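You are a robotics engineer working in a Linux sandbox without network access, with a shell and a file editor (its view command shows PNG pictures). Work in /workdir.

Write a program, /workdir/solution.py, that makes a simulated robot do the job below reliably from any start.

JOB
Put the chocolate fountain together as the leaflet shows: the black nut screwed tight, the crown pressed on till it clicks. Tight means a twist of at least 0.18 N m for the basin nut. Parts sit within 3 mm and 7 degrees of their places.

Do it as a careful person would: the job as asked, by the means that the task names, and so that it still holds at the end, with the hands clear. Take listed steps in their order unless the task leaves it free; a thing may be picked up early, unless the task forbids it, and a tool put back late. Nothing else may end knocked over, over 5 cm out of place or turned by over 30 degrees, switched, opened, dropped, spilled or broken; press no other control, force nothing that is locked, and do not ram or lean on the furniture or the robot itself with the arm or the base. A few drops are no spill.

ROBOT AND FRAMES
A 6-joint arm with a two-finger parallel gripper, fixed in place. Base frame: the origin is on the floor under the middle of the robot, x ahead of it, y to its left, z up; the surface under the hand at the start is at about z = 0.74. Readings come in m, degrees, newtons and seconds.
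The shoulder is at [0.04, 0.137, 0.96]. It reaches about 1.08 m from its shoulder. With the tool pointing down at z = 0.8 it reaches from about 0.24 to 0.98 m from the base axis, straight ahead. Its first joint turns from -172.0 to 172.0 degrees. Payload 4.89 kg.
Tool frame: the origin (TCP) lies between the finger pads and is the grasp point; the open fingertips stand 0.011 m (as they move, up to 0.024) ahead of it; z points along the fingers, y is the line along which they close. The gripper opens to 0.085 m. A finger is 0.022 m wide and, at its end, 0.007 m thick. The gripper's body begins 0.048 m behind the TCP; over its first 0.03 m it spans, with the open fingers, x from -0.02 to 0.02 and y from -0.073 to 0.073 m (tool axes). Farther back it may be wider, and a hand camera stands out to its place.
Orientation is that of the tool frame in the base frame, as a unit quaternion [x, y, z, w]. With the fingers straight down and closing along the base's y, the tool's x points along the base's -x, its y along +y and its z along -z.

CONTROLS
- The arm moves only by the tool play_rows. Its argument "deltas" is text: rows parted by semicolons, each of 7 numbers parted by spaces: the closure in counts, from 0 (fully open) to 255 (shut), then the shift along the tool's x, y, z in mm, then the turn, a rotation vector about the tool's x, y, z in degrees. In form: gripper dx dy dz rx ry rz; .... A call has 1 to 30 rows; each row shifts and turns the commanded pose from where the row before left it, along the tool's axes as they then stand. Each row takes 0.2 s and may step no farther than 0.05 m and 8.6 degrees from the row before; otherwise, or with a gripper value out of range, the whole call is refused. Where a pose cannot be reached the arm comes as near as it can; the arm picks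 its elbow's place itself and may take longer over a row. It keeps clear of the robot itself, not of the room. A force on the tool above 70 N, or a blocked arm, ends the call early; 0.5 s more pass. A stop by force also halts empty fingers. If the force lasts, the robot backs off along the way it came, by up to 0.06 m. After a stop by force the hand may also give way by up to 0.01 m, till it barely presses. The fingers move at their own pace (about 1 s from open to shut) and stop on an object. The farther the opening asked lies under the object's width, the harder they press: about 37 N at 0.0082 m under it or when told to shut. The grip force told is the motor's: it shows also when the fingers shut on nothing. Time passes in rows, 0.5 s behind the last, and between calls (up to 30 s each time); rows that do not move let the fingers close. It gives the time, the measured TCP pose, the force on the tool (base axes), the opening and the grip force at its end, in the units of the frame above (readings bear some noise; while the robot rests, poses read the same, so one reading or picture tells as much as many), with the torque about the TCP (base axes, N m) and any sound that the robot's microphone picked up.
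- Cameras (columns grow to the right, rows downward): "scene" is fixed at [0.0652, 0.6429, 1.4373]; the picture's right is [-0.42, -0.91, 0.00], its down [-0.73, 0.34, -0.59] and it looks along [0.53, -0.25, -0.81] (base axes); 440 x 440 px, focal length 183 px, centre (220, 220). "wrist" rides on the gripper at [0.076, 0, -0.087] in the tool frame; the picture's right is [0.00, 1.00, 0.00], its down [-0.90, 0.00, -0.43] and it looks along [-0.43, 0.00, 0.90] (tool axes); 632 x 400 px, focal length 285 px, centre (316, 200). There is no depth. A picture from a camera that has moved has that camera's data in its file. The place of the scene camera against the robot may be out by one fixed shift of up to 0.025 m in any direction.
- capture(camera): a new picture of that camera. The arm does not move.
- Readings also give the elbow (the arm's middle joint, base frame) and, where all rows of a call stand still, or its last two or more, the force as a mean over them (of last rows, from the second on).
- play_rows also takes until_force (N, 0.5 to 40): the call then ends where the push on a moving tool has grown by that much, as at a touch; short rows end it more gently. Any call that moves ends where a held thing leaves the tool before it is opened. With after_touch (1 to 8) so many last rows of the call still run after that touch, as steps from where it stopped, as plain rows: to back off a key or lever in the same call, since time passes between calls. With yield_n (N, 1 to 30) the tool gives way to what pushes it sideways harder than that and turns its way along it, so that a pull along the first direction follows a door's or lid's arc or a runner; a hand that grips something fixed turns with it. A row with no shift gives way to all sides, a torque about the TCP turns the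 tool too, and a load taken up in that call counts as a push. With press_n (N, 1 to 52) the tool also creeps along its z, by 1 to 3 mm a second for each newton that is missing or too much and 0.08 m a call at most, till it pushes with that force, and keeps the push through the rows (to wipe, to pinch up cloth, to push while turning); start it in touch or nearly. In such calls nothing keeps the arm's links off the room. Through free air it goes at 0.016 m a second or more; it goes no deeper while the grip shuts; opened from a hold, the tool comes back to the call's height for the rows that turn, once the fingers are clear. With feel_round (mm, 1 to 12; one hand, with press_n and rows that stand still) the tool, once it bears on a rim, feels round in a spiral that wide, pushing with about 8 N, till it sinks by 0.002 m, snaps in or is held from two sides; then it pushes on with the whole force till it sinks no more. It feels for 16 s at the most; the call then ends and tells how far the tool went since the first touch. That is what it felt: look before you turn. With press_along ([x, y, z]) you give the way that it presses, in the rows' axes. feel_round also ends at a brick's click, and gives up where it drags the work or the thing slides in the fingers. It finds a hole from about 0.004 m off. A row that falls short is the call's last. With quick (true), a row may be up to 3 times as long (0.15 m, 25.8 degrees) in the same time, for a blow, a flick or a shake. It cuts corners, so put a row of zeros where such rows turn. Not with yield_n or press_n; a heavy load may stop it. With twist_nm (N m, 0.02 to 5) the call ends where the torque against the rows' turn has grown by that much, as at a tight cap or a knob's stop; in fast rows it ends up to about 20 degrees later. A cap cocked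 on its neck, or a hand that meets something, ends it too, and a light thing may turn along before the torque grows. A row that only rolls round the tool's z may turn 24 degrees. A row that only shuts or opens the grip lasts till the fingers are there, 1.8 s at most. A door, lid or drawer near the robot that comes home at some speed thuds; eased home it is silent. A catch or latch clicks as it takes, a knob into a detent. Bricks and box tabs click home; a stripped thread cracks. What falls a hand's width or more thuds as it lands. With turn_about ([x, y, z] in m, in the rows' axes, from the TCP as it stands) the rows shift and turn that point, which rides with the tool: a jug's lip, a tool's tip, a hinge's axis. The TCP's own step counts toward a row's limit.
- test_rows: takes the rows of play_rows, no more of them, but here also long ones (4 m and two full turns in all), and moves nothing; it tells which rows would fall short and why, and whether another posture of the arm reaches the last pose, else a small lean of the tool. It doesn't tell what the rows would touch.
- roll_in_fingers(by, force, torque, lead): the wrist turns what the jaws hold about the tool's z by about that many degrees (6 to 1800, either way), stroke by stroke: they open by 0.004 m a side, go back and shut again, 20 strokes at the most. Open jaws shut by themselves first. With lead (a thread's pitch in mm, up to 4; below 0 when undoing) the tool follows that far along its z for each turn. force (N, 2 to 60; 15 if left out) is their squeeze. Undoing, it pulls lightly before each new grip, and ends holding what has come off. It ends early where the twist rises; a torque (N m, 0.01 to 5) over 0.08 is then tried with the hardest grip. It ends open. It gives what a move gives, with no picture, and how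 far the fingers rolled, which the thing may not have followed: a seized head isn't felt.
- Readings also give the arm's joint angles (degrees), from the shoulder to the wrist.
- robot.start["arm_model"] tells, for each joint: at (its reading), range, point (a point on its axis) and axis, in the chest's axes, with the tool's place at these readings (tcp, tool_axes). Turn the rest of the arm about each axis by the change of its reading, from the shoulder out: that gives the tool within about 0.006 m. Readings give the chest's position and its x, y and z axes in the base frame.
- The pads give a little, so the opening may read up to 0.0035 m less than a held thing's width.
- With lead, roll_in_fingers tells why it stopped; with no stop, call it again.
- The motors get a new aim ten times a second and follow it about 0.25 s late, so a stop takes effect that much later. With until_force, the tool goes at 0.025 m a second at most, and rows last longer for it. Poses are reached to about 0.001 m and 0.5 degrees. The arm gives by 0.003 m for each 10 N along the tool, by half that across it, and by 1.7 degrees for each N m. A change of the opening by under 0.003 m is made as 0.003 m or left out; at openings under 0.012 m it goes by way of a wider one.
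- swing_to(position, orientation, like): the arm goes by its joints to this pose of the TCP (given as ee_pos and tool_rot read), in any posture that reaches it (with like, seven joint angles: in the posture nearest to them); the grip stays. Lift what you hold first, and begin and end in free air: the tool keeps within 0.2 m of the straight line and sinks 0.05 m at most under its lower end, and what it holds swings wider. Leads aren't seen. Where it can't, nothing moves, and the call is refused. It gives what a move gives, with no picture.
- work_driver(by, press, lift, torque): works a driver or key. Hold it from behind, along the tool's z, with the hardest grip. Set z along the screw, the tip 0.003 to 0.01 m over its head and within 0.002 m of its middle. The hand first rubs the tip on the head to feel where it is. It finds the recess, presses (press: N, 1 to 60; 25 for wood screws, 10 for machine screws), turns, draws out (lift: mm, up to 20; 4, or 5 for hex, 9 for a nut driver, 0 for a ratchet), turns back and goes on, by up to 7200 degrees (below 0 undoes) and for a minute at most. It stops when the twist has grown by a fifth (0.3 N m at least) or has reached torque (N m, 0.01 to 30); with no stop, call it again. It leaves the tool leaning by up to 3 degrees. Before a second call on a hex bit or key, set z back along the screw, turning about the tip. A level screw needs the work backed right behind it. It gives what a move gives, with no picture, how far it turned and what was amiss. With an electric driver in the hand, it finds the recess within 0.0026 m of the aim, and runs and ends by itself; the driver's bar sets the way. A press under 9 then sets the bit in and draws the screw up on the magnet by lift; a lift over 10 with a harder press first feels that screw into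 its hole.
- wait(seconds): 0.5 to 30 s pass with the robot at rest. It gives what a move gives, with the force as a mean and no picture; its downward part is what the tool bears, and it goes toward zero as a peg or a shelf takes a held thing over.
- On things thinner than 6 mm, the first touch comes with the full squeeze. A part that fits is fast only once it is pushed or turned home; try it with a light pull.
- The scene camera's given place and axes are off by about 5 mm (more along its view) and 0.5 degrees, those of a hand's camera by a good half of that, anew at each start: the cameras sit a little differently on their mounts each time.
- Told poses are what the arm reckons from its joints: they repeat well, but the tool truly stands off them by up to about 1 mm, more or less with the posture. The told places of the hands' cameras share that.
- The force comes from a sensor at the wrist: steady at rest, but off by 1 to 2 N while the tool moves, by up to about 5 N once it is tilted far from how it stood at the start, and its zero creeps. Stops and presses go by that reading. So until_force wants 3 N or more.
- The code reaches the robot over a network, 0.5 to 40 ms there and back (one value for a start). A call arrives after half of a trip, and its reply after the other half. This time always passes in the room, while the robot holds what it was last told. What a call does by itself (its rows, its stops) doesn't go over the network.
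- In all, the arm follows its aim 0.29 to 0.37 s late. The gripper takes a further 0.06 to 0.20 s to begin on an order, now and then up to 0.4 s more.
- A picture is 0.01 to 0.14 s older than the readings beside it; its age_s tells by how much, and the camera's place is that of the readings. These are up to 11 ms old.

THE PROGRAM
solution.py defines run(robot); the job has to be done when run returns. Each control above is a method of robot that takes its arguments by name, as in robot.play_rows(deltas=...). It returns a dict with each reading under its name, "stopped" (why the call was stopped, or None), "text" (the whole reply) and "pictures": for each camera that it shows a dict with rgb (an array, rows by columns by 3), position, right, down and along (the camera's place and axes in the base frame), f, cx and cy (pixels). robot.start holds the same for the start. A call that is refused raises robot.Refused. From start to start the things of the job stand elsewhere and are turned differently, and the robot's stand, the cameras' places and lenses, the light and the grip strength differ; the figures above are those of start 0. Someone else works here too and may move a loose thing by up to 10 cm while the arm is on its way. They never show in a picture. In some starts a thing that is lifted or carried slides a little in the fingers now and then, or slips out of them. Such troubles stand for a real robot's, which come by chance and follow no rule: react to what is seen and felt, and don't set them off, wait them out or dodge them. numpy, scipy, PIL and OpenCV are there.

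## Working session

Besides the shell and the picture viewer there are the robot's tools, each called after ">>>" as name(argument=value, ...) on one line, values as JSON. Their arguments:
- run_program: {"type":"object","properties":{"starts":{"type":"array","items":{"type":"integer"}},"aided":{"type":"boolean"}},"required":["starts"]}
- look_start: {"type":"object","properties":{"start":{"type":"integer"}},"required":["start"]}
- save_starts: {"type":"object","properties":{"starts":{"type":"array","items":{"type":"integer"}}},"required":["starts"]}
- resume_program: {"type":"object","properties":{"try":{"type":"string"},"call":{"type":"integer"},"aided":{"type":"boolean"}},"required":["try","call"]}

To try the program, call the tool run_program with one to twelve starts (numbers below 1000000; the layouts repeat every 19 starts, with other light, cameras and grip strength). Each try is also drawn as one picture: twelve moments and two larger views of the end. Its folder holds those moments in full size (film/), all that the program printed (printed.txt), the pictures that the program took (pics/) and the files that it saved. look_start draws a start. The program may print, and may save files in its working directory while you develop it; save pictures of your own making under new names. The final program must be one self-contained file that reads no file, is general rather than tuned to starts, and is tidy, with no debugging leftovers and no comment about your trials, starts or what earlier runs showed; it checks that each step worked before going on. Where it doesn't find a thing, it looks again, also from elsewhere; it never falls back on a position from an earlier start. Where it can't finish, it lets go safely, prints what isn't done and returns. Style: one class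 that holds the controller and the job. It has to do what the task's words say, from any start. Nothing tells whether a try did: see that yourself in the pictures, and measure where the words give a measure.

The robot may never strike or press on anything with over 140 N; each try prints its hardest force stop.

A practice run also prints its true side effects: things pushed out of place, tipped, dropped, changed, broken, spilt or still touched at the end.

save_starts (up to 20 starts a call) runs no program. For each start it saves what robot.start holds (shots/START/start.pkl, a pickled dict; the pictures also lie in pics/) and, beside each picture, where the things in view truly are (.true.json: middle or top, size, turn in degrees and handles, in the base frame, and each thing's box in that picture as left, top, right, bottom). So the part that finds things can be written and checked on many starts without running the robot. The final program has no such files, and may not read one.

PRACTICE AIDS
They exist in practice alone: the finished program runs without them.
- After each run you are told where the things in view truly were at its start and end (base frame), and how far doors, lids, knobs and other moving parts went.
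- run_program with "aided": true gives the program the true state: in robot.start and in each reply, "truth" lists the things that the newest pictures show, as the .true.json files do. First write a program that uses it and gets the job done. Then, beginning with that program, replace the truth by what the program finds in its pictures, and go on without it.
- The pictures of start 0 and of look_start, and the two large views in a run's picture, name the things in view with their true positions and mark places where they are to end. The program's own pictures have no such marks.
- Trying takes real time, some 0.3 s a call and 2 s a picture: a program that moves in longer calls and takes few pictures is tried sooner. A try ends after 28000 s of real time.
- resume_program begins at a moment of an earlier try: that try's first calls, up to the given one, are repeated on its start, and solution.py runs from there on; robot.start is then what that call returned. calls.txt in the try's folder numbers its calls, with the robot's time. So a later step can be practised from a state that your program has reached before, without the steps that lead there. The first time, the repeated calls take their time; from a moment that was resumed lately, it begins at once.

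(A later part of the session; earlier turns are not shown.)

>>> run_program(starts=[19,20,21,22,23,24,25,26,27,28], aided=true)

```text
start 19: the program ran to its end; ended at 39 s after 30 calls; force stops 0; side effects: none; picture: runs/010_start19/film.png
truly, at the start (base frame, m): fountain base middle [0.492, 0.537, 0.788], turned -12.0 degrees; fountain basin middle [0.223, 0.529, 0.761], turned -45.0 degrees; fountain tower middle [0.386, 0.692, 0.819], turned 11.0 degrees; white auger middle [0.809, 0.721, 0.835], turned -95.0 degrees; large fountain tier middle [0.766, 0.494, 0.761], turned 36.0 degrees; medium fountain tier middle [0.689, 0.673, 0.758], turned -81.0 degrees; small fountain tier middle [0.542, 0.691, 0.756], turned 176.0 degrees; fountain crown middle [0.182, 0.787, 0.756], turned -41.0 degrees; pink box lid flap middle [0.06, 0.39, 0.741], turned to 0.0 degrees (shut 90.0, open 0.0); pink box left lid wing middle [-0.039, 0.487, 0.741], turned to 0.0 degrees (shut 90.0, open 0.0); pink box lid middle [-0.042, 0.39, 0.741], turned to 0.0 degrees (shut 90.0, open 0.0)
truly, at the end (base frame, m): fountain base middle [0.492, 0.537, 0.788], turned -12.0 degrees; fountain basin middle [0.223, 0.529, 0.761], turned -45.0 degrees; fountain tower middle [0.386, 0.692, 0.819], turned 11.0 degrees; white auger middle [0.809, 0.721, 0.835], turned -95.0 degrees; large fountain tier middle [0.766, 0.494, 0.761], turned 36.0 degrees; medium fountain tier middle [0.689, 0.673, 0.758], turned -81.0 degrees; small fountain tier middle [0.542, 0.691, 0.756], turned 176.0 degrees; fountain crown middle [0.182, 0.787, 0.756], turned -41.0 degrees; fountain leaflet middle [0.564, 0.876, 0.873], turned 2.0 degrees; auger stand middle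 [0.809, 0.721, 0.773], turned -5.0 degrees
truly, parts that move: pink box lid flap turns from 90 (shut) to 0 (open) degrees: 0 at the start, 0 to 0 on the way, 0 at the end; pink box left lid wing turns from 90 (shut) to 0 (open) degrees: 0 at the start, 0 to 0 on the way, 0 at the end; pink box lid turns from 90 (shut) to 0 (open) degrees: 0 at the start, 0 to 0 on the way, 0 at the end; pink box right lid wing turns from 90 (shut) to 0 (open) degrees: 0 at the start, 0 to 0 on the way, 0 at the end; pink box left back ear turns from 90 (shut) to 0 (open) degrees: 0 at the start, 0 to 0 on the way, 0 at the end; pink box back wall turns from 90 (shut) to 0 (open) degrees: -0 at the start, -0 to -0 on the way, -0 at the end
c t 29.5 pos [0.4801, 0.5518, 0.956] rot [0.413, 0.911, -0.001, 0.0] F [0.1, 0.0, -0.1] T [-0.01, 0.04, 0.0] gap 0.0851 0.0 q [41.6, 29.8, 0.0, 79.7, 109.4, 90.0, 90.4] stop None
   wanted [0.4788 0.5521 0.955 ] [0.413 0.911 0.    0.   ]
c t 32.8 pos [0.4803, 0.5211, 0.9561] rot [-0.431, 0.902, 0.002, 0.0] F [0.0, 0.2, 0.2] T [-0.02, 0.01, -0.03] gap 0.0851 0.1 q [39.5, 26.5, 0.0, 84.7, 111.4, 89.8, -11.6] stop None
   wanted [0.4795 0.5214 0.955 ] [-0.432  0.902  0.     0.   ]
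c t 36.1 pos [0.5102, 0.5274, 0.9561] rot [0.968, -0.251, 0.0, 0.001] F [-0.3, -0.1, 0.1] T [0.02, -0.04, -0.01] gap 0.0851 0.1 q [38.4, 29.8, 0.0, 79.7, 109.4, 90.1, -112.5] stop None
   wanted [0.5095 0.5274 0.955 ] [ 0.969 -0.249  0.    -0.   ]
err [0.7 0.  1.1] [-0.11  0.03 -0.26]
err [ 0.6  0.  -0.3] [-0.11  0.03  0.1 ]
err [-0.6  0.2 -0.1] [ 0.44 -0.11  0.1 ]

start 20: the program ran to its end; ended at 40 s after 30 calls; force stops 0; side effects: none; picture: runs/010_start20/film.png
truly, at the start (base frame, m): fountain base middle [0.755, -0.069, 0.788], turned -123.0 degrees; fountain basin middle [0.676, 0.134, 0.761], turned 128.0 degrees; fountain tower middle [0.828, 0.218, 0.819], turned -139.0 degrees; white auger middle [1.13, -0.068, 0.835], turned -136.0 degrees; large fountain tier middle [0.867, -0.229, 0.761], turned 15.0 degrees; medium fountain tier middle [0.95, -0.023, 0.758], turned -144.0 degrees; small fountain tier middle [0.794, 0.355, 0.756], turned -144.0 degrees; basin nut middle [1.057, -0.129, 0.746], turned -168.0 degrees; fountain crown middle [0.827, 0.063, 0.756], turned -14.0 degrees
truly, at the end (base frame, m): fountain base middle [0.755, -0.069, 0.788], turned -123.0 degrees; fountain basin middle [0.676, 0.134, 0.761], turned 128.0 degrees; fountain tower middle [0.828, 0.218, 0.819], turned -139.0 degrees; white auger middle [1.13, -0.068, 0.835], turned -136.0 degrees; large fountain tier middle [0.867, -0.229, 0.761], turned 15.0 degrees; medium fountain tier middle [0.95, -0.023, 0.758], turned -144.0 degrees; small fountain tier middle [0.794, 0.355, 0.756], turned -144.0 degrees; basin nut middle [1.057, -0.129, 0.746], turned -168.0 degrees; fountain crown middle [0.827, 0.063, 0.756], turned -14.0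 degrees; auger stand middle [1.13, -0.068, 0.773], turned -46.0 degrees
truly, parts that move: pink box lid flap turns from 90 (shut) to 0 (open) degrees: 0 at the start, 0 to 0 on the way, 0 at the end; pink box left lid wing turns from 90 (shut) to 0 (open) degrees: 0 at the start, 0 to 0 on the way, 0 at the end; pink box lid turns from 90 (shut) to 0 (open) degrees: 0 at the start, 0 to 0 on the way, 0 at the end; pink box right lid wing turns from 90 (shut) to 0 (open) degrees: 0 at the start, 0 to 0 on the way, 0 at the end; pink box left back ear turns from 90 (shut) to 0 (open) degrees: 0 at the start, 0 to 0 on the way, 0 at the end; pink box back wall turns from 90 (shut) to 0 (open) degrees: -0 at the start, -0 to -0 on the way, -0 at the end
c t 31.0 pos [0.7608, -0.0511, 0.9557] rot [0.798, 0.603, 0.001, 0.0] F [1.3, 0.0, 0.6] T [-0.01, 0.18, 0.01] gap 0.0852 0.1 q [-15.2, 30.9, 0.0, 77.9, 108.9, 89.9, 90.6] stop None
   wanted [ 0.7604 -0.0497  0.955 ] [0.797 0.604 0.    0.   ]
c t 34.3 pos [0.7352, -0.0681, 0.9559] rot [0.049, 0.999, 0.003, 0.0] F [1.0, 1.0, 0.3] T [-0.13, 0.13, 0.0] gap 0.0852 0.1 q [-17.3, 27.9, 0.0, 82.7, 110.5, 89.7, -11.7] stop None
   wanted [ 0.7351 -0.067   0.955 ] [0.049 0.999 0.    0.   ]
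c t 37.6 pos [0.7571, -0.0901, 0.9558] rot [0.733, -0.68, -0.001, -0.001] F [0.4, 0.3, -0.2] T [-0.05, 0.06, 0.0] gap 0.0852 0.1 q [-18.4, 31.0, 0.0, 77.8, 108.7, 89.9, -112.7] stop None
   wanted [ 0.7565 -0.0889  0.955 ] [ 0.733 -0.68   0.    -0.   ]
err [ 0.6 -1.2  0.8] [ 0.16  0.01 -0.03]
err [-0.1 -0.3 -0.3] [ 0.16  0.01 -0.03]
err [-0.5  0.4  0.1] [-0.57  0.06 -0.03]

start 21: the program ran to its end; ended at 40 s after 30 calls; force stops 0; side effects: none; picture: runs/010_start21/film.png
truly, at the start (base frame, m): fountain base middle [0.555, 0.533, 0.788], turned -5.0 degrees; fountain basin middle [0.342, 0.505, 0.761], turned -18.0 degrees; fountain tower middle [0.356, 0.662, 0.819], turned -64.0 degrees; white auger middle [0.806, 0.686, 0.835], turned -62.0 degrees; large fountain tier middle [0.744, 0.517, 0.761], turned -111.0 degrees; medium fountain tier middle [0.666, 0.71, 0.758], turned -98.0 degrees; small fountain tier middle [0.531, 0.711, 0.756], turned -43.0 degrees; basin nut middle [0.567, 0.391, 0.746], turned 109.0 degrees; fountain crown middle [0.27, 0.774, 0.756], turned -18.0 degrees; pink box left lid wing middle [-0.039, 0.487, 0.741], turned to 0.0 degrees (shut 90.0, open 0.0); box leaflet middle [-0.26, 0.709, 0.873], turned 0.0 degrees; pink box left back ear middle [-0.15, 0.497, 0.741], turned to 0.0 degrees (shut 90.0, open 0.0); pink box lid middle [-0.042, 0.39, 0.741], turned to 0.0 degrees (shut 90.0, open 0.0); pink box lid flap middle [0.06, 0.39, 0.741], turned to 0.0 degrees (shut 90.0, open 0.0); pink box back wall middle [-0.149, 0.39, 0.741], turned to -0.0 degrees (shut 90.0, open 0.0)
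truly, at the end (base frame, m): fountain base middle [0.555, 0.533, 0.788], turned -5.0 degrees; fountain basin middle [0.342, 0.505, 0.761], turned -18.0 degrees; fountain tower middle [0.356, 0.662, 0.819], turned -64.0 degrees; white auger middle [0.806, 0.686, 0.835], turned -62.0 degrees; large fountain tier middle [0.744, 0.517, 0.761], turned -111.0 degrees; medium fountain tier middle [0.666, 0.71, 0.758], turned -98.0 degrees; small fountain tier middle [0.531, 0.711, 0.756], turned -43.0 degrees; basin nut middle [0.567, 0.391, 0.746], turned 109.0 degrees; fountain crown middle [0.27, 0.774, 0.756], turned -18.0 degrees; auger stand middle [0.806, 0.686, 0.773], turned 28.0 degrees; fountain leaflet middle [0.534, 0.887, 0.873], turned 1.0 degrees
truly, parts that move: pink box left lid wing turns from 90 (shut) to 0 (open) degrees: 0 at the start, 0 to 0 on the way, 0 at the end; pink box left back ear turns from 90 (shut) to 0 (open) degrees: 0 at the start, 0 to 0 on the way, 0 at the end; pink box lid turns from 90 (shut) to 0 (open) degrees: 0 at the start, 0 to 0 on the way, 0 at the end; pink box lid flap turns from 90 (shut) to 0 (open) degrees: 0 at the start, 0 to 0 on the way, 0 at the end; pink box back wall turns from 90 (shut) to 0 (open) degrees: -0 at the start, -0 to -0 on the way, -0 at the end; pink box right lid wing turns from 90 (shut) to 0 (open) degrees: 0 at the start, 0 to 0 on the way, 0 at the end
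c t 30.6 pos [0.5443, 0.5483, 0.9556] rot [0.445, 0.896, 0.0, -0.002] F [0.2, 0.1, -0.3] T [-0.02, 0.02, 0.02] gap 0.0852 0.0 q [37.9, 35.0, 0.0, 71.4, 106.3, 89.8, 90.8] stop None
   wanted [0.5429 0.5489 0.955 ] [0.445 0.895 0.    0.   ]
c t 34.0 pos [0.5424, 0.5179, 0.9552] rot [-0.4, 0.916, 0.001, -0.001] F [0.0, 0.1, -0.1] T [0.0, 0.0, 0.01] gap 0.0852 0.0 q [36.0, 31.7, 0.0, 76.7, 108.3, 89.8, -11.1] stop None
   wanted [0.5414 0.5183 0.955 ] [-0.4    0.917  0.     0.   ]
c t 37.4 pos [0.5734, 0.5217, 0.9556] rot [0.959, -0.285, -0.002, 0.001] F [-0.4, 0.6, -0.1] T [-0.09, -0.06, 0.01] gap 0.0852 0.2 q [34.9, 35.1, 0.0, 71.2, 106.0, 89.9, -112.0] stop None
   wanted [0.5718 0.5221 0.955 ] [ 0.959 -0.283  0.    -0.   ]
err [ 1.6 -0.4  0.6] [-0.05  0.25 -0.22]
err [-0.1  0.3  0.1] [ 0.05 -0.25  0.11]
err [-1.1 -0.5 -0.1] [ 0.08 -0.14  0.11]

start 22: the program ran to its end; ended at 40 s after 30 calls; force stops 0; side effects: none; picture: runs/010_start22/film.png
truly, at the start (base frame, m): fountain base middle [0.47, 0.525, 0.788], turned 3.0 degrees; fountain basin middle [0.245, 0.456, 0.761], turned 99.0 degrees; fountain tower middle [0.238, 0.873, 0.819], turned -166.0 degrees; white auger middle [0.756, 0.656, 0.835], turned -104.0 degrees; large fountain tier middle [0.729, 0.49, 0.761], turned -41.0 degrees; medium fountain tier middle [0.612, 0.667, 0.758], turned -87.0 degrees; small fountain tier middle [0.448, 0.69, 0.756], turned -122.0 degrees; basin nut middle [0.584, 0.415, 0.746], turned -119.0 degrees; fountain crown middle [0.322, 0.669, 0.756], turned 131.0 degrees; pink box lid flap middle [0.01, 0.39, 0.741], turned to 0.0 degrees (shut 90.0, open 0.0); pink box left lid wing middle [-0.089, 0.487, 0.741], turned to 0.0 degrees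 (shut 90.0, open 0.0); pink box lid middle [-0.092, 0.39, 0.741], turned to 0.0 degrees (shut 90.0, open 0.0); pink box left back ear middle [-0.2, 0.497, 0.741], turned to 0.0 degrees (shut 90.0, open 0.0)
truly, at the end (base frame, m): fountain base middle [0.47, 0.525, 0.788], turned 3.0 degrees; fountain basin middle [0.245, 0.456, 0.761], turned 99.0 degrees; fountain tower middle [0.238, 0.873, 0.819], turned -166.0 degrees; white auger middle [0.756, 0.656, 0.835], turned -104.0 degrees; large fountain tier middle [0.729, 0.49, 0.761], turned -41.0 degrees; medium fountain tier middle [0.612, 0.667, 0.758], turned -87.0 degrees; small fountain tier middle [0.448, 0.69, 0.756], turned -122.0 degrees; basin nut middle [0.584, 0.415, 0.746], turned -119.0 degrees; fountain crown middle [0.322, 0.669, 0.756], turned 131.0 degrees; auger stand middle [0.756, 0.656, 0.773], turned -14.0 degrees; fountain leaflet middle [0.512, 0.886, 0.873], turned -2.0 degrees
truly, parts that move: pink box lid flap turns from 90 (shut) to 0 (open) degrees: 0 at the start, 0 to 0 on the way, 0 at the end; pink box left lid wing turns from 90 (shut) to 0 (open) degrees: 0 at the start, 0 to 0 on the way, 0 at the end; pink box lid turns from 90 (shut) to 0 (open) degrees: 0 at the start, 0 to 0 on the way, 0 at the end; pink box left back ear turns from 90 (shut) to 0 (open) degrees: 0 at the start, 0 to 0 on the way, 0 at the end; pink box back wall turns from 90 (shut) to 0 (open) degrees: -0 at the start, -0 to -0 on the way, -0 at the end
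c t 30.2 pos [0.4576, 0.5401, 0.9558] rot [0.406, 0.914, -0.003, 0.0] F [-0.6, -0.2, -0.7] T [0.03, -0.09, -0.01] gap 0.0853 0.0 q [42.1, 26.9, 0.0, 84.0, 110.7, 90.1, 90.0] stop None
   wanted [0.4566 0.5399 0.955 ] [0.407 0.914 0.    0.   ]
c t 33.6 pos [0.4587, 0.5092, 0.9559] rot [-0.438, 0.899, 0.0, 0.002] F [0.3, -0.1, -1.0] T [0.01, 0.04, 0.0] gap 0.0853 0.1 q [40.0, 23.6, 0.0, 89.1, 113.0, 90.0, -12.0] stop None
   wanted [0.4577 0.5092 0.955 ] [-0.438  0.899  0.     0.   ]
c t 37.0 pos [0.4887, 0.5158, 0.9556] rot [0.97, -0.243, 0.0, 0.001] F [-0.4, -0.5, -0.9] T [0.06, -0.06, -0.03] gap 0.0853 0.0 q [38.8, 26.8, 0.0, 84.3, 111.0, 90.1, -113.2] stop None
   wanted [0.4877 0.5156 0.955 ] [ 0.97  -0.242  0.    -0.   ]
err [1.  0.2 0.6] [-0.11  0.03 -0.14]
err [-0.2  0.2  0.8] [-0.11  0.03 -0.14]
err [-0.2  0.1 -0.1] [0.25 0.06 0.33]

start 23: the program ran to its end; ended at 40 s after 30 calls; force stops 0; side effects: none; picture: runs/010_start23/film.png
truly, at the start (base frame, m): fountain base middle [0.543, 0.44, 0.788], turned 137.0 degrees; fountain basin middle [0.294, 0.412, 0.761], turned -41.0 degrees; fountain tower middle [0.318, 0.678, 0.819], turned 151.0 degrees; white auger middle [0.786, 0.736, 0.835], turned -86.0 degrees; large fountain tier middle [0.815, 0.591, 0.761], turned -103.0 degrees; medium fountain tier middle [0.626, 0.631, 0.758], turned -89.0 degrees; small fountain tier middle [0.458, 0.66, 0.756], turned 23.0 degrees; basin nut middle [0.685, 0.507, 0.746], turned -163.0 degrees; fountain crown middle [0.192, 0.725, 0.756], turned -173.0 degrees
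truly, at the end (base frame, m): fountain base middle [0.543, 0.44, 0.788], turned 137.0 degrees; fountain basin middle [0.294, 0.412, 0.761], turned -41.0 degrees; fountain tower middle [0.318, 0.678, 0.819], turned 151.0 degrees; white auger middle [0.786, 0.736, 0.835], turned -86.0 degrees; large fountain tier middle [0.815, 0.591, 0.761], turned -103.0 degrees; medium fountain tier middle [0.626, 0.631, 0.758], turned -89.0 degrees; small fountain tier middle [0.458, 0.66, 0.756], turned 23.0 degrees; basin nut middle [0.685, 0.507, 0.746], turned -163.0 degrees; fountain crown middle [0.192, 0.725, 0.756], turned -173.0 degrees; auger stand middle [0.786, 0.736, 0.773], turned 4.0 degrees
truly, parts that move: pink box lid flap turns from 90 (shut) to 0 (open) degrees: 0 at the start, 0 to 0 on the way, 0 at the end; pink box left lid wing turns from 90 (shut) to 0 (open) degrees: 0 at the start, 0 to 0 on the way, 0 at the end; pink box lid turns from 90 (shut) to 0 (open) degrees: 0 at the start, 0 to 0 on the way, 0 at the end; pink box right lid wing turns from 90 (shut) to 0 (open) degrees: 0 at the start, 0 to 0 on the way, 0 at the end
c t 30.9 pos [0.5336, 0.4567, 0.9557] rot [0.482, 0.876, -0.002, 0.001] F [-0.8, 0.3, 0.0] T [-0.08, -0.12, 0.02] gap 0.0853 0.0 q [32.3, 25.3, 0.0, 86.6, 111.7, 90.2, 89.9] stop None
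   wanted [0.5323 0.4569 0.955 ] [0.482 0.876 0.    0.   ]
c t 34.2 pos [0.5295, 0.4261, 0.9557] rot [-0.358, 0.934, 0.001, 0.001] F [-0.3, 0.7, 0.4] T [-0.1, -0.04, 0.01] gap 0.0853 0.0 q [30.0, 22.0, 0.0, 91.5, 113.7, 89.8, -12.1] stop None
   wanted [0.5282 0.4265 0.955 ] [-0.361  0.933  0.     0.   ]
c t 37.5 pos [0.5605, 0.4278, 0.9553] rot [0.947, -0.322, -0.001, 0.001] F [-0.7, -0.1, 0.0] T [-0.01, -0.09, 0.0] gap 0.0853 0.0 q [28.8, 25.3, 0.0, 86.7, 111.8, 90.0, -113.6] stop None
   wanted [0.5588 0.4278 0.955 ] [ 0.946 -0.323  0.    -0.   ]
err [1.7 0.  0.3] [-0.07  0.15  0.11]
err [-0.9  0.   0.4] [-0.11  0.04 -0.04]
err [ 0.5 -0.6 -0.6] [ 0.14 -0.29 -0.04]

start 24: the program ran to its end; ended at 38 s after 30 calls; force stops 0; side effects: none; picture: runs/010_start24/film.png
truly, at the start (base frame, m): fountain base middle [0.383, 0.553, 0.788], turned 1.0 degrees; fountain basin middle [0.134, 0.558, 0.761], turned -120.0 degrees; fountain tower middle [0.052, 0.796, 0.819], turned -43.0 degrees; white auger middle [0.592, 0.679, 0.835], turned -70.0 degrees; large fountain tier middle [0.576, 0.471, 0.761], turned -4.0 degrees; medium fountain tier middle [0.473, 0.708, 0.758], turned -86.0 degrees; small fountain tier middle [0.326, 0.717, 0.756], turned -96.0 degrees; basin nut middle [0.686, 0.726, 0.746], turned -64.0 degrees; fountain crown middle [0.14, 0.728, 0.756], turned -86.0 degrees; pink box left lid wing middle [-0.189, 0.487, 0.741], turned to 0.0 degrees (shut 90.0, open 0.0); pink box lid flap middle [-0.09, 0.39, 0.741], turned to 0.0 degrees (shut 90.0, open 0.0); pink box lid middle [-0.192, 0.39, 0.741], turned to 0.0 degrees (shut 90.0, open 0.0); pink box left back ear middle [-0.3, 0.497, 0.741], turned to 0.0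 degrees (shut 90.0, open 0.0); pink box right lid wing middle [-0.189, 0.293, 0.741], turned to 0.0 degrees (shut 90.0, open 0.0); pink box back wall middle [-0.299, 0.39, 0.741], turned to -0.0 degrees (shut 90.0, open 0.0); pink box right back ear middle [-0.3, 0.283, 0.741], turned to 0.0 degrees (shut 90.0, open 0.0)
truly, at the end (base frame, m): fountain base middle [0.383, 0.553, 0.788], turned 1.0 degrees; fountain basin middle [0.134, 0.558, 0.761], turned -120.0 degrees; fountain tower middle [0.052, 0.796, 0.819], turned -43.0 degrees; white auger middle [0.592, 0.679, 0.835], turned -70.0 degrees; large fountain tier middle [0.576, 0.471, 0.761], turned -4.0 degrees; medium fountain tier middle [0.473, 0.708, 0.758], turned -86.0 degrees; small fountain tier middle [0.326, 0.717, 0.756], turned -96.0 degrees; basin nut middle [0.686, 0.726, 0.746], turned -64.0 degrees; fountain crown middle [0.14, 0.728, 0.756], turned -86.0 degrees; auger stand middle [0.592, 0.679, 0.773], turned 20.0 degrees; fountain leaflet middle [0.443, 0.885, 0.873], turned -2.0 degrees
truly, parts that move: pink box left lid wing turns from 90 (shut) to 0 (open) degrees: 0 at the start, 0 to 0 on the way, 0 at the end; pink box lid flap turns from 90 (shut) to 0 (open) degrees: 0 at the start, 0 to 0 on the way, 0 at the end; pink box lid turns from 90 (shut) to 0 (open) degrees: 0 at the start, 0 to 0 on the way, 0 at the end; pink box left back ear turns from 90 (shut) to 0 (open) degrees: 0 at the start, 0 to 0 on the way, 0 at the end; pink box right lid wing turns from 90 (shut) to 0 (open) degrees: 0 at the start, 0 to 0 on the way, 0 at the end; pink box back wall turns from 90 (shut) to 0 (open) degrees: -0 at the start, -0 to -0 on the way, -0 at the end; pink box right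 back ear turns from 90 (shut) to 0 (open) degrees: 0 at the start, 0 to 0 on the way, 0 at the end
c t 29.4 pos [0.3692, 0.566, 0.9554] rot [0.346, 0.938, 0.0, -0.001] F [-0.3, -0.2, 0.2] T [0.04, -0.05, 0.02] gap 0.0853 0.0 q [49.4, 23.5, 0.0, 89.4, 112.9, 89.9, 89.9] stop None
   wanted [0.3677 0.5659 0.955 ] [0.344 0.939 0.    0.   ]
c t 32.6 pos [0.3741, 0.5358, 0.9557] rot [-0.498, 0.867, 0.003, -0.001] F [-0.6, -0.3, 0.5] T [0.04, -0.07, 0.0] gap 0.0853 0.0 q [47.0, 20.4, 0.0, 93.8, 114.2, 89.7, -12.6] stop None
   wanted [0.3729 0.5357 0.955 ] [-0.498  0.867  0.     0.   ]
c t 35.9 pos [0.403, 0.5464, 0.9554] rot [0.984, -0.177, -0.001, 0.001] F [-0.4, -0.2, 0.2] T [0.03, -0.06, 0.0] gap 0.0853 0.1 q [45.9, 23.6, 0.0, 89.2, 112.7, 89.9, -113.7] stop None
   wanted [0.4018 0.5461 0.955 ] [ 0.984 -0.176  0.    -0.   ]
err [1.2 0.3 0.4] [-0.09  0.13 -0.11]
err [-0.3 -0.1  0.3] [ 0.02  0.11 -0.22]
err [-0.3 -0.1  0.2] [0.02 0.11 0.25]

start 25: the program ran to its end; ended at 41 s after 30 calls; force stops 0; side effects: none; picture: runs/010_start25/film.png
truly, at the start (base frame, m): fountain base middle [0.392, 0.601, 0.788], turned -179.0 degrees; fountain basin middle [0.176, 0.618, 0.761], turned 178.0 degrees; fountain tower middle [0.509, 0.591, 0.819], turned -15.0 degrees; white auger middle [0.724, 0.742, 0.835], turned -98.0 degrees; large fountain tier middle [0.705, 0.593, 0.761], turned -160.0 degrees; medium fountain tier middle [0.518, 0.745, 0.758], turned -88.0 degrees; small fountain tier middle [0.32, 0.747, 0.756], turned 2.0 degrees; basin nut middle [0.593, 0.446, 0.746], turned -32.0 degrees; fountain crown middle [0.111, 0.798, 0.756], turned -114.0 degrees
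truly, at the end (base frame, m): fountain base middle [0.392, 0.601, 0.788], turned -179.0 degrees; fountain basin middle [0.176, 0.618, 0.761], turned 178.0 degrees; fountain tower middle [0.509, 0.591, 0.819], turned -15.0 degrees; medium fountain tier middle [0.518, 0.745, 0.758], turned -88.0 degrees; small fountain tier middle [0.32, 0.747, 0.756], turned 2.0 degrees; fountain crown middle [0.111, 0.798, 0.756], turned -114.0 degrees; fountain leaflet middle [0.505, 0.923, 0.873], turned -2.0 degrees
truly, parts that move: pink box lid flap turns from 90 (shut) to 0 (open) degrees: 0 at the start, 0 to 0 on the way, 0 at the end; pink box lid turns from 90 (shut) to 0 (open) degrees: 0 at the start, 0 to 0 on the way, 0 at the end; pink box left lid wing turns from 90 (shut) to 0 (open) degrees: 0 at the start, 0 to 0 on the way, 0 at the end; pink box right lid wing turns from 90 (shut) to 0 (open) degrees: 0 at the start, 0 to 0 on the way, 0 at the end; pink box back wall turns from 90 (shut) to 0 (open) degrees: -0 at the start, -0 to -0 on the way, -0 at the end; pink box left back ear turns from 90 (shut) to 0 (open) degrees: 0 at the start, 0 to 0 on the way, 0 at the end; pink box right back ear turns from 90 (shut) to 0 (open) degrees: 0 at the start, 0 to 0 on the way, 0 at the end
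c t 31.2 pos [0.3778, 0.6126, 0.9561] rot [0.332, 0.943, -0.001, -0.001] F [0.1, -0.3, 0.5] T [0.05, 0.01, 0.01] gap 0.0853 0.0 q [51.3, 29.4, 0.0, 80.2, 109.5, 89.9, 90.2] stop None
   wanted [0.3764 0.6136 0.955 ] [0.333 0.943 0.    0.   ]
c t 34.6 pos [0.3836, 0.5834, 0.9556] rot [-0.506, 0.863, 0.0, -0.001] F [0.4, 0.5, 0.2] T [-0.07, 0.05, 0.0] gap 0.0853 0.1 q [49.3, 26.4, 0.0, 85.0, 111.2, 89.9, -11.5] stop None
   wanted [0.3823 0.5835 0.955 ] [-0.508  0.861  0.     0.   ]
c t 38.0 pos [0.4125, 0.5943, 0.9555] rot [0.986, -0.165, 0.001, 0.001] F [-0.7, 0.2, 0.2] T [-0.02, -0.12, 0.01] gap 0.0853 0.1 q [48.2, 29.5, 0.0, 80.2, 109.6, 90.1, -112.8] stop None
   wanted [0.4109 0.5945 0.955 ] [ 0.986 -0.164  0.    -0.   ]
err [ 1.6 -0.2  0.5] [-0.13 -0.09 -0.08]
err [ 0.2 -0.5  0.7] [-0.13 -0.09 -0.2 ]
err [-0.4  0.3 -0.3] [ 0.17  0.32 -0.2 ]

start 26: the program ran to its end; ended at 40 s after 30 calls; force stops 0; side effects: none; picture: runs/010_start26/film.png
truly, at the start (base frame, m): fountain base middle [0.483, 0.542, 0.788], turned 126.0 degrees; fountain basin middle [0.193, 0.504, 0.761], turned -173.0 degrees; fountain tower middle [0.183, 0.843, 0.819], turned 58.0 degrees; white auger middle [0.669, 0.704, 0.835], turned -113.0 degrees; large fountain tier middle [0.693, 0.566, 0.761], turned -87.0 degrees; medium fountain tier middle [0.534, 0.713, 0.758], turned 8.0 degrees; small fountain tier middle [0.205, 0.672, 0.756], turned -160.0 degrees; basin nut middle [0.566, 0.323, 0.746], turned 79.0 degrees; fountain crown middle [0.032, 0.628, 0.756], turned -128.0 degrees
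truly, at the end (base frame, m): fountain base middle [0.483, 0.542, 0.788], turned 126.0 degrees; fountain basin middle [0.193, 0.504, 0.761], turned -173.0 degrees; fountain tower middle [0.183, 0.843, 0.819], turned 58.0 degrees; white auger middle [0.669, 0.704, 0.835], turned -113.0 degrees; large fountain tier middle [0.693, 0.566, 0.761], turned -87.0 degrees; medium fountain tier middle [0.534, 0.713, 0.758], turned 8.0 degrees; small fountain tier middle [0.205, 0.672, 0.756], turned -160.0 degrees; basin nut middle [0.566, 0.323, 0.746], turned 79.0 degrees; fountain crown middle [0.032, 0.628, 0.756], turned -128.0 degrees; auger stand middle [0.669, 0.704, 0.773], turned -23.0 degrees; fountain leaflet middle [0.445, 0.891, 0.873], turned 0.0 degrees
truly, parts that move: pink box lid flap turns from 90 (shut) to 0 (open) degrees: 0 at the start, 0 to 0 on the way, 0 at the end; pink box left lid wing turns from 90 (shut) to 0 (open) degrees: 0 at the start, 0 to 0 on the way, 0 at the end; pink box lid turns from 90 (shut) to 0 (open) degrees: 0 at the start, 0 to 0 on the way, 0 at the end
c t 31.2 pos [0.4711, 0.5564, 0.9555] rot [0.407, 0.914, -0.002, -0.001] F [0.0, 0.0, 0.3] T [-0.02, 0.02, 0.0] gap 0.0851 0.0 q [42.4, 29.7, 0.0, 79.8, 109.2, 90.0, 90.4] stop None
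   wanted [0.4696 0.5569 0.955 ] [0.406 0.914 0.    0.   ]
c t 34.4 pos [0.472, 0.5263, 0.9562] rot [-0.437, 0.9, 0.002, 0.001] F [0.1, 0.7, 0.1] T [-0.12, 0.04, 0.0] gap 0.0851 0.1 q [40.3, 26.4, 0.0, 84.9, 111.5, 89.8, -11.5] stop None
   wanted [0.4707 0.5262 0.955 ] [-0.439  0.899  0.     0.   ]
c t 37.7 pos [0.5022, 0.5324, 0.9559] rot [0.97, -0.242, -0.002, 0.0] F [0.4, 0.3, 0.1] T [-0.05, 0.08, 0.01] gap 0.0851 0.1 q [39.1, 29.6, 0.0, 80.0, 109.5, 89.9, -112.9] stop None
   wanted [0.5007 0.5326 0.955 ] [ 0.97  -0.242  0.    -0.   ]
err [ 1.5 -0.2  0.9] [ 0.06  0.22 -0.05]
err [-0.5  0.6 -0.7] [ 0.06  0.22 -0.16]
err [ 0.  -0.6  0.7] [-0.11 -0.44 -0.16]

start 27: the program ran to its end; ended at 40 s after 30 calls; force stops 0; side effects: none; picture: runs/010_start27/film.png
truly, at the start (base frame, m): fountain base middle [0.405, 0.542, 0.788], turned -12.0 degrees; fountain basin middle [0.171, 0.453, 0.761], turned -63.0 degrees; fountain tower middle [0.265, 0.631, 0.819], turned 117.0 degrees; white auger middle [0.713, 0.678, 0.835], turned -71.0 degrees; large fountain tier middle [0.672, 0.43, 0.761], turned -151.0 degrees; medium fountain tier middle [0.584, 0.661, 0.758], turned -85.0 degrees; small fountain tier middle [0.4, 0.721, 0.756], turned -114.0 degrees; basin nut middle [0.544, 0.493, 0.746], turned 16.0 degrees; fountain crown middle [0.11, 0.724, 0.756], turned 172.0 degrees; pink box lid flap middle [-0.04, 0.39, 0.741], turned to 0.0 degrees (shut 90.0, open 0.0); pink box left lid wing middle [-0.139, 0.487, 0.741], turned to 0.0 degrees (shut 90.0, open 0.0); pink box lid middle [-0.142, 0.39, 0.741], turned to 0.0 degrees (shut 90.0, open 0.0); pink box left back ear middle [-0.25, 0.497, 0.741], turned to 0.0 degrees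 (shut 90.0, open 0.0)
truly, at the end (base frame, m): fountain base middle [0.405, 0.542, 0.788], turned -12.0 degrees; fountain basin middle [0.171, 0.453, 0.761], turned -63.0 degrees; fountain tower middle [0.265, 0.631, 0.819], turned 117.0 degrees; white auger middle [0.713, 0.678, 0.835], turned -71.0 degrees; large fountain tier middle [0.672, 0.43, 0.761], turned -151.0 degrees; medium fountain tier middle [0.584, 0.661, 0.758], turned -85.0 degrees; small fountain tier middle [0.4, 0.721, 0.756], turned -114.0 degrees; basin nut middle [0.544, 0.493, 0.746], turned 16.0 degrees; fountain crown middle [0.11, 0.724, 0.756], turned 172.0 degrees; auger stand middle [0.713, 0.678, 0.773], turned 19.0 degrees; fountain leaflet middle [0.46, 0.891, 0.873], turned -1.0 degrees
truly, parts that move: pink box lid flap turns from 90 (shut) to 0 (open) degrees: 0 at the start, 0 to 0 on the way, 0 at the end; pink box left lid wing turns from 90 (shut) to 0 (open) degrees: 0 at the start, 0 to 0 on the way, 0 at the end; pink box lid turns from 90 (shut) to 0 (open) degrees: 0 at the start, 0 to 0 on the way, 0 at the end; pink box left back ear turns from 90 (shut) to 0 (open) degrees: 0 at the start, 0 to 0 on the way, 0 at the end; pink box right lid wing turns from 90 (shut) to 0 (open) degrees: 0 at the start, 0 to 0 on the way, 0 at the end; pink box back wall turns from 90 (shut) to 0 (open) degrees: -0 at the start, -0 to -0 on the way, -0 at the end
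c t 30.1 pos [0.3915, 0.5556, 0.9556] rot [0.362, 0.932, 0.001, -0.001] F [-0.1, -0.2, 0.0] T [0.04, -0.01, 0.01] gap 0.0851 0.1 q [47.2, 23.7, 0.0, 89.0, 112.8, 89.8, 89.6] stop None
   wanted [0.3902 0.5555 0.955 ] [0.362 0.932 0.    0.   ]
c t 33.5 pos [0.3957, 0.5246, 0.9557] rot [-0.479, 0.878, 0.002, 0.001] F [-0.1, 0.4, 0.1] T [-0.07, 0.0, 0.01] gap 0.0851 0.0 q [44.9, 20.6, 0.0, 93.5, 114.3, 89.9, -12.3] stop None
   wanted [0.3943 0.5251 0.955 ] [-0.481  0.877  0.     0.   ]
c t 36.8 pos [0.4243, 0.5341, 0.9555] rot [0.98, -0.197, -0.001, 0.002] F [0.0, -0.2, -0.3] T [0.01, 0.0, 0.02] gap 0.0851 0.0 q [43.8, 23.9, 0.0, 88.8, 112.4, 90.1, -113.5] stop None
   wanted [0.4235 0.5344 0.955 ] [ 0.981 -0.195  0.    -0.   ]
err [ 0.8 -0.3  0.5] [-0.2   0.16 -0.25]
err [-0.1 -0.2  0.3] [0.27 0.18 0.22]
err [ 0.4 -0.1 -0.6] [-0.16 -0.2  -0.25]

start 28: the program ran to its end; ended at 40 s after 30 calls; force stops 0; side effects: none; picture: runs/010_start28/film.png
truly, at the start (base frame, m): fountain base middle [0.468, 0.503, 0.788], turned 10.0 degrees; fountain basin middle [0.221, 0.48, 0.761], turned -57.0 degrees; fountain tower middle [0.251, 0.655, 0.819], turned -52.0 degrees; white auger middle [0.695, 0.721, 0.835], turned -100.0 degrees; large fountain tier middle [0.742, 0.572, 0.761], turned 167.0 degrees; medium fountain tier middle [0.584, 0.689, 0.758], turned -85.0 degrees; small fountain tier middle [0.457, 0.726, 0.756], turned -107.0 degrees; basin nut middle [0.618, 0.512, 0.746], turned 130.0 degrees; fountain crown middle [0.1, 0.67, 0.756], turned -46.0 degrees; pink box lid flap middle [0.01, 0.39, 0.741], turned to 0.0 degrees (shut 90.0, open 0.0); pink box left lid wing middle [-0.089, 0.487, 0.741], turned to 0.0 degrees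 (shut 90.0, open 0.0); pink box lid middle [-0.092, 0.39, 0.741], turned to 0.0 degrees (shut 90.0, open 0.0); pink box right lid wing middle [-0.089, 0.293, 0.741], turned to 0.0 degrees (shut 90.0, open 0.0); pink box back wall middle [-0.199, 0.39, 0.741], turned to -0.0 degrees (shut 90.0, open 0.0); pink box left back ear middle [-0.2, 0.497, 0.741], turned to 0.0 degrees (shut 90.0, open 0.0); pink box right back ear middle [-0.2, 0.283, 0.741], turned to 0.0 degrees (shut 90.0, open 0.0)
truly, at the end (base frame, m): fountain base middle [0.468, 0.503, 0.788], turned 10.0 degrees; fountain basin middle [0.221, 0.48, 0.761], turned -57.0 degrees; fountain tower middle [0.251, 0.655, 0.819], turned -52.0 degrees; white auger middle [0.695, 0.721, 0.835], turned -100.0 degrees; large fountain tier middle [0.742, 0.572, 0.761], turned 167.0 degrees; medium fountain tier middle [0.584, 0.689, 0.758], turned -85.0 degrees; small fountain tier middle [0.457, 0.726, 0.756], turned -107.0 degrees; basin nut middle [0.618, 0.512, 0.746], turned 130.0 degrees; fountain crown middle [0.1, 0.67, 0.756], turned -46.0 degrees; auger stand middle [0.695, 0.721, 0.773], turned -10.0 degrees; fountain leaflet middle [0.576, 0.893, 0.873], turned 0.0 degrees
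truly, parts that move: pink box lid flap turns from 90 (shut) to 0 (open) degrees: 0 at the start, 0 to 0 on the way, 0 at the end; pink box left lid wing turns from 90 (shut) to 0 (open) degrees: 0 at the start, 0 to 0 on the way, 0 at the end; pink box lid turns from 90 (shut) to 0 (open) degrees: 0 at the start, 0 to 0 on the way, 0 at the end; pink box right lid wing turns from 90 (shut) to 0 (open) degrees: 0 at the start, 0 to 0 on the way, 0 at the end; pink box back wall turns from 90 (shut) to 0 (open) degrees: -0 at the start, -0 to -0 on the way, -0 at the end; pink box left back ear turns from 90 (shut) to 0 (open) degrees: 0 at the start, 0 to 0 on the way, 0 at the end; pink box right back ear turns from 90 (shut) to 0 (open) degrees: 0 at the start, 0 to 0 on the way, 0 at the end
c t 30.3 pos [0.4558, 0.5177, 0.9561] rot [0.416, 0.909, -0.002, 0.0] F [0.7, -0.9, 0.4] T [0.15, 0.1, 0.01] gap 0.0851 0.0 q [40.8, 24.4, 0.0, 87.9, 112.1, 90.1, 89.9] stop None
   wanted [0.4549 0.5181 0.955 ] [0.415 0.91  0.    0.   ]
c t 33.6 pos [0.4567, 0.4869, 0.9556] rot [-0.428, 0.904, 0.001, 0.001] F [0.1, 0.4, -0.4] T [-0.06, 0.03, 0.01] gap 0.0851 0.0 q [38.5, 21.4, 0.0, 92.4, 113.8, 89.9, -12.2] stop None
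   wanted [0.4554 0.4875 0.955 ] [-0.43   0.903  0.     0.   ]
c t 36.9 pos [0.4869, 0.4931, 0.9562] rot [0.967, -0.253, 0.001, 0.0] F [-0.1, 0.1, -0.4] T [-0.02, 0.0, 0.01] gap 0.0851 0.0 q [37.3, 24.4, 0.0, 87.9, 112.3, 90.1, -113.4] stop None
   wanted [0.4855 0.4933 0.955 ] [ 0.968 -0.251  0.    -0.   ]
err [ 1.4 -0.2  1.2] [-0.03 -0.11 -0.28]
err [-0.3  0.2 -0.5] [-0.03 -0.11  0.22]
err [ 0.  -1.   0.5] [-0.03 -0.11  0.22]
```

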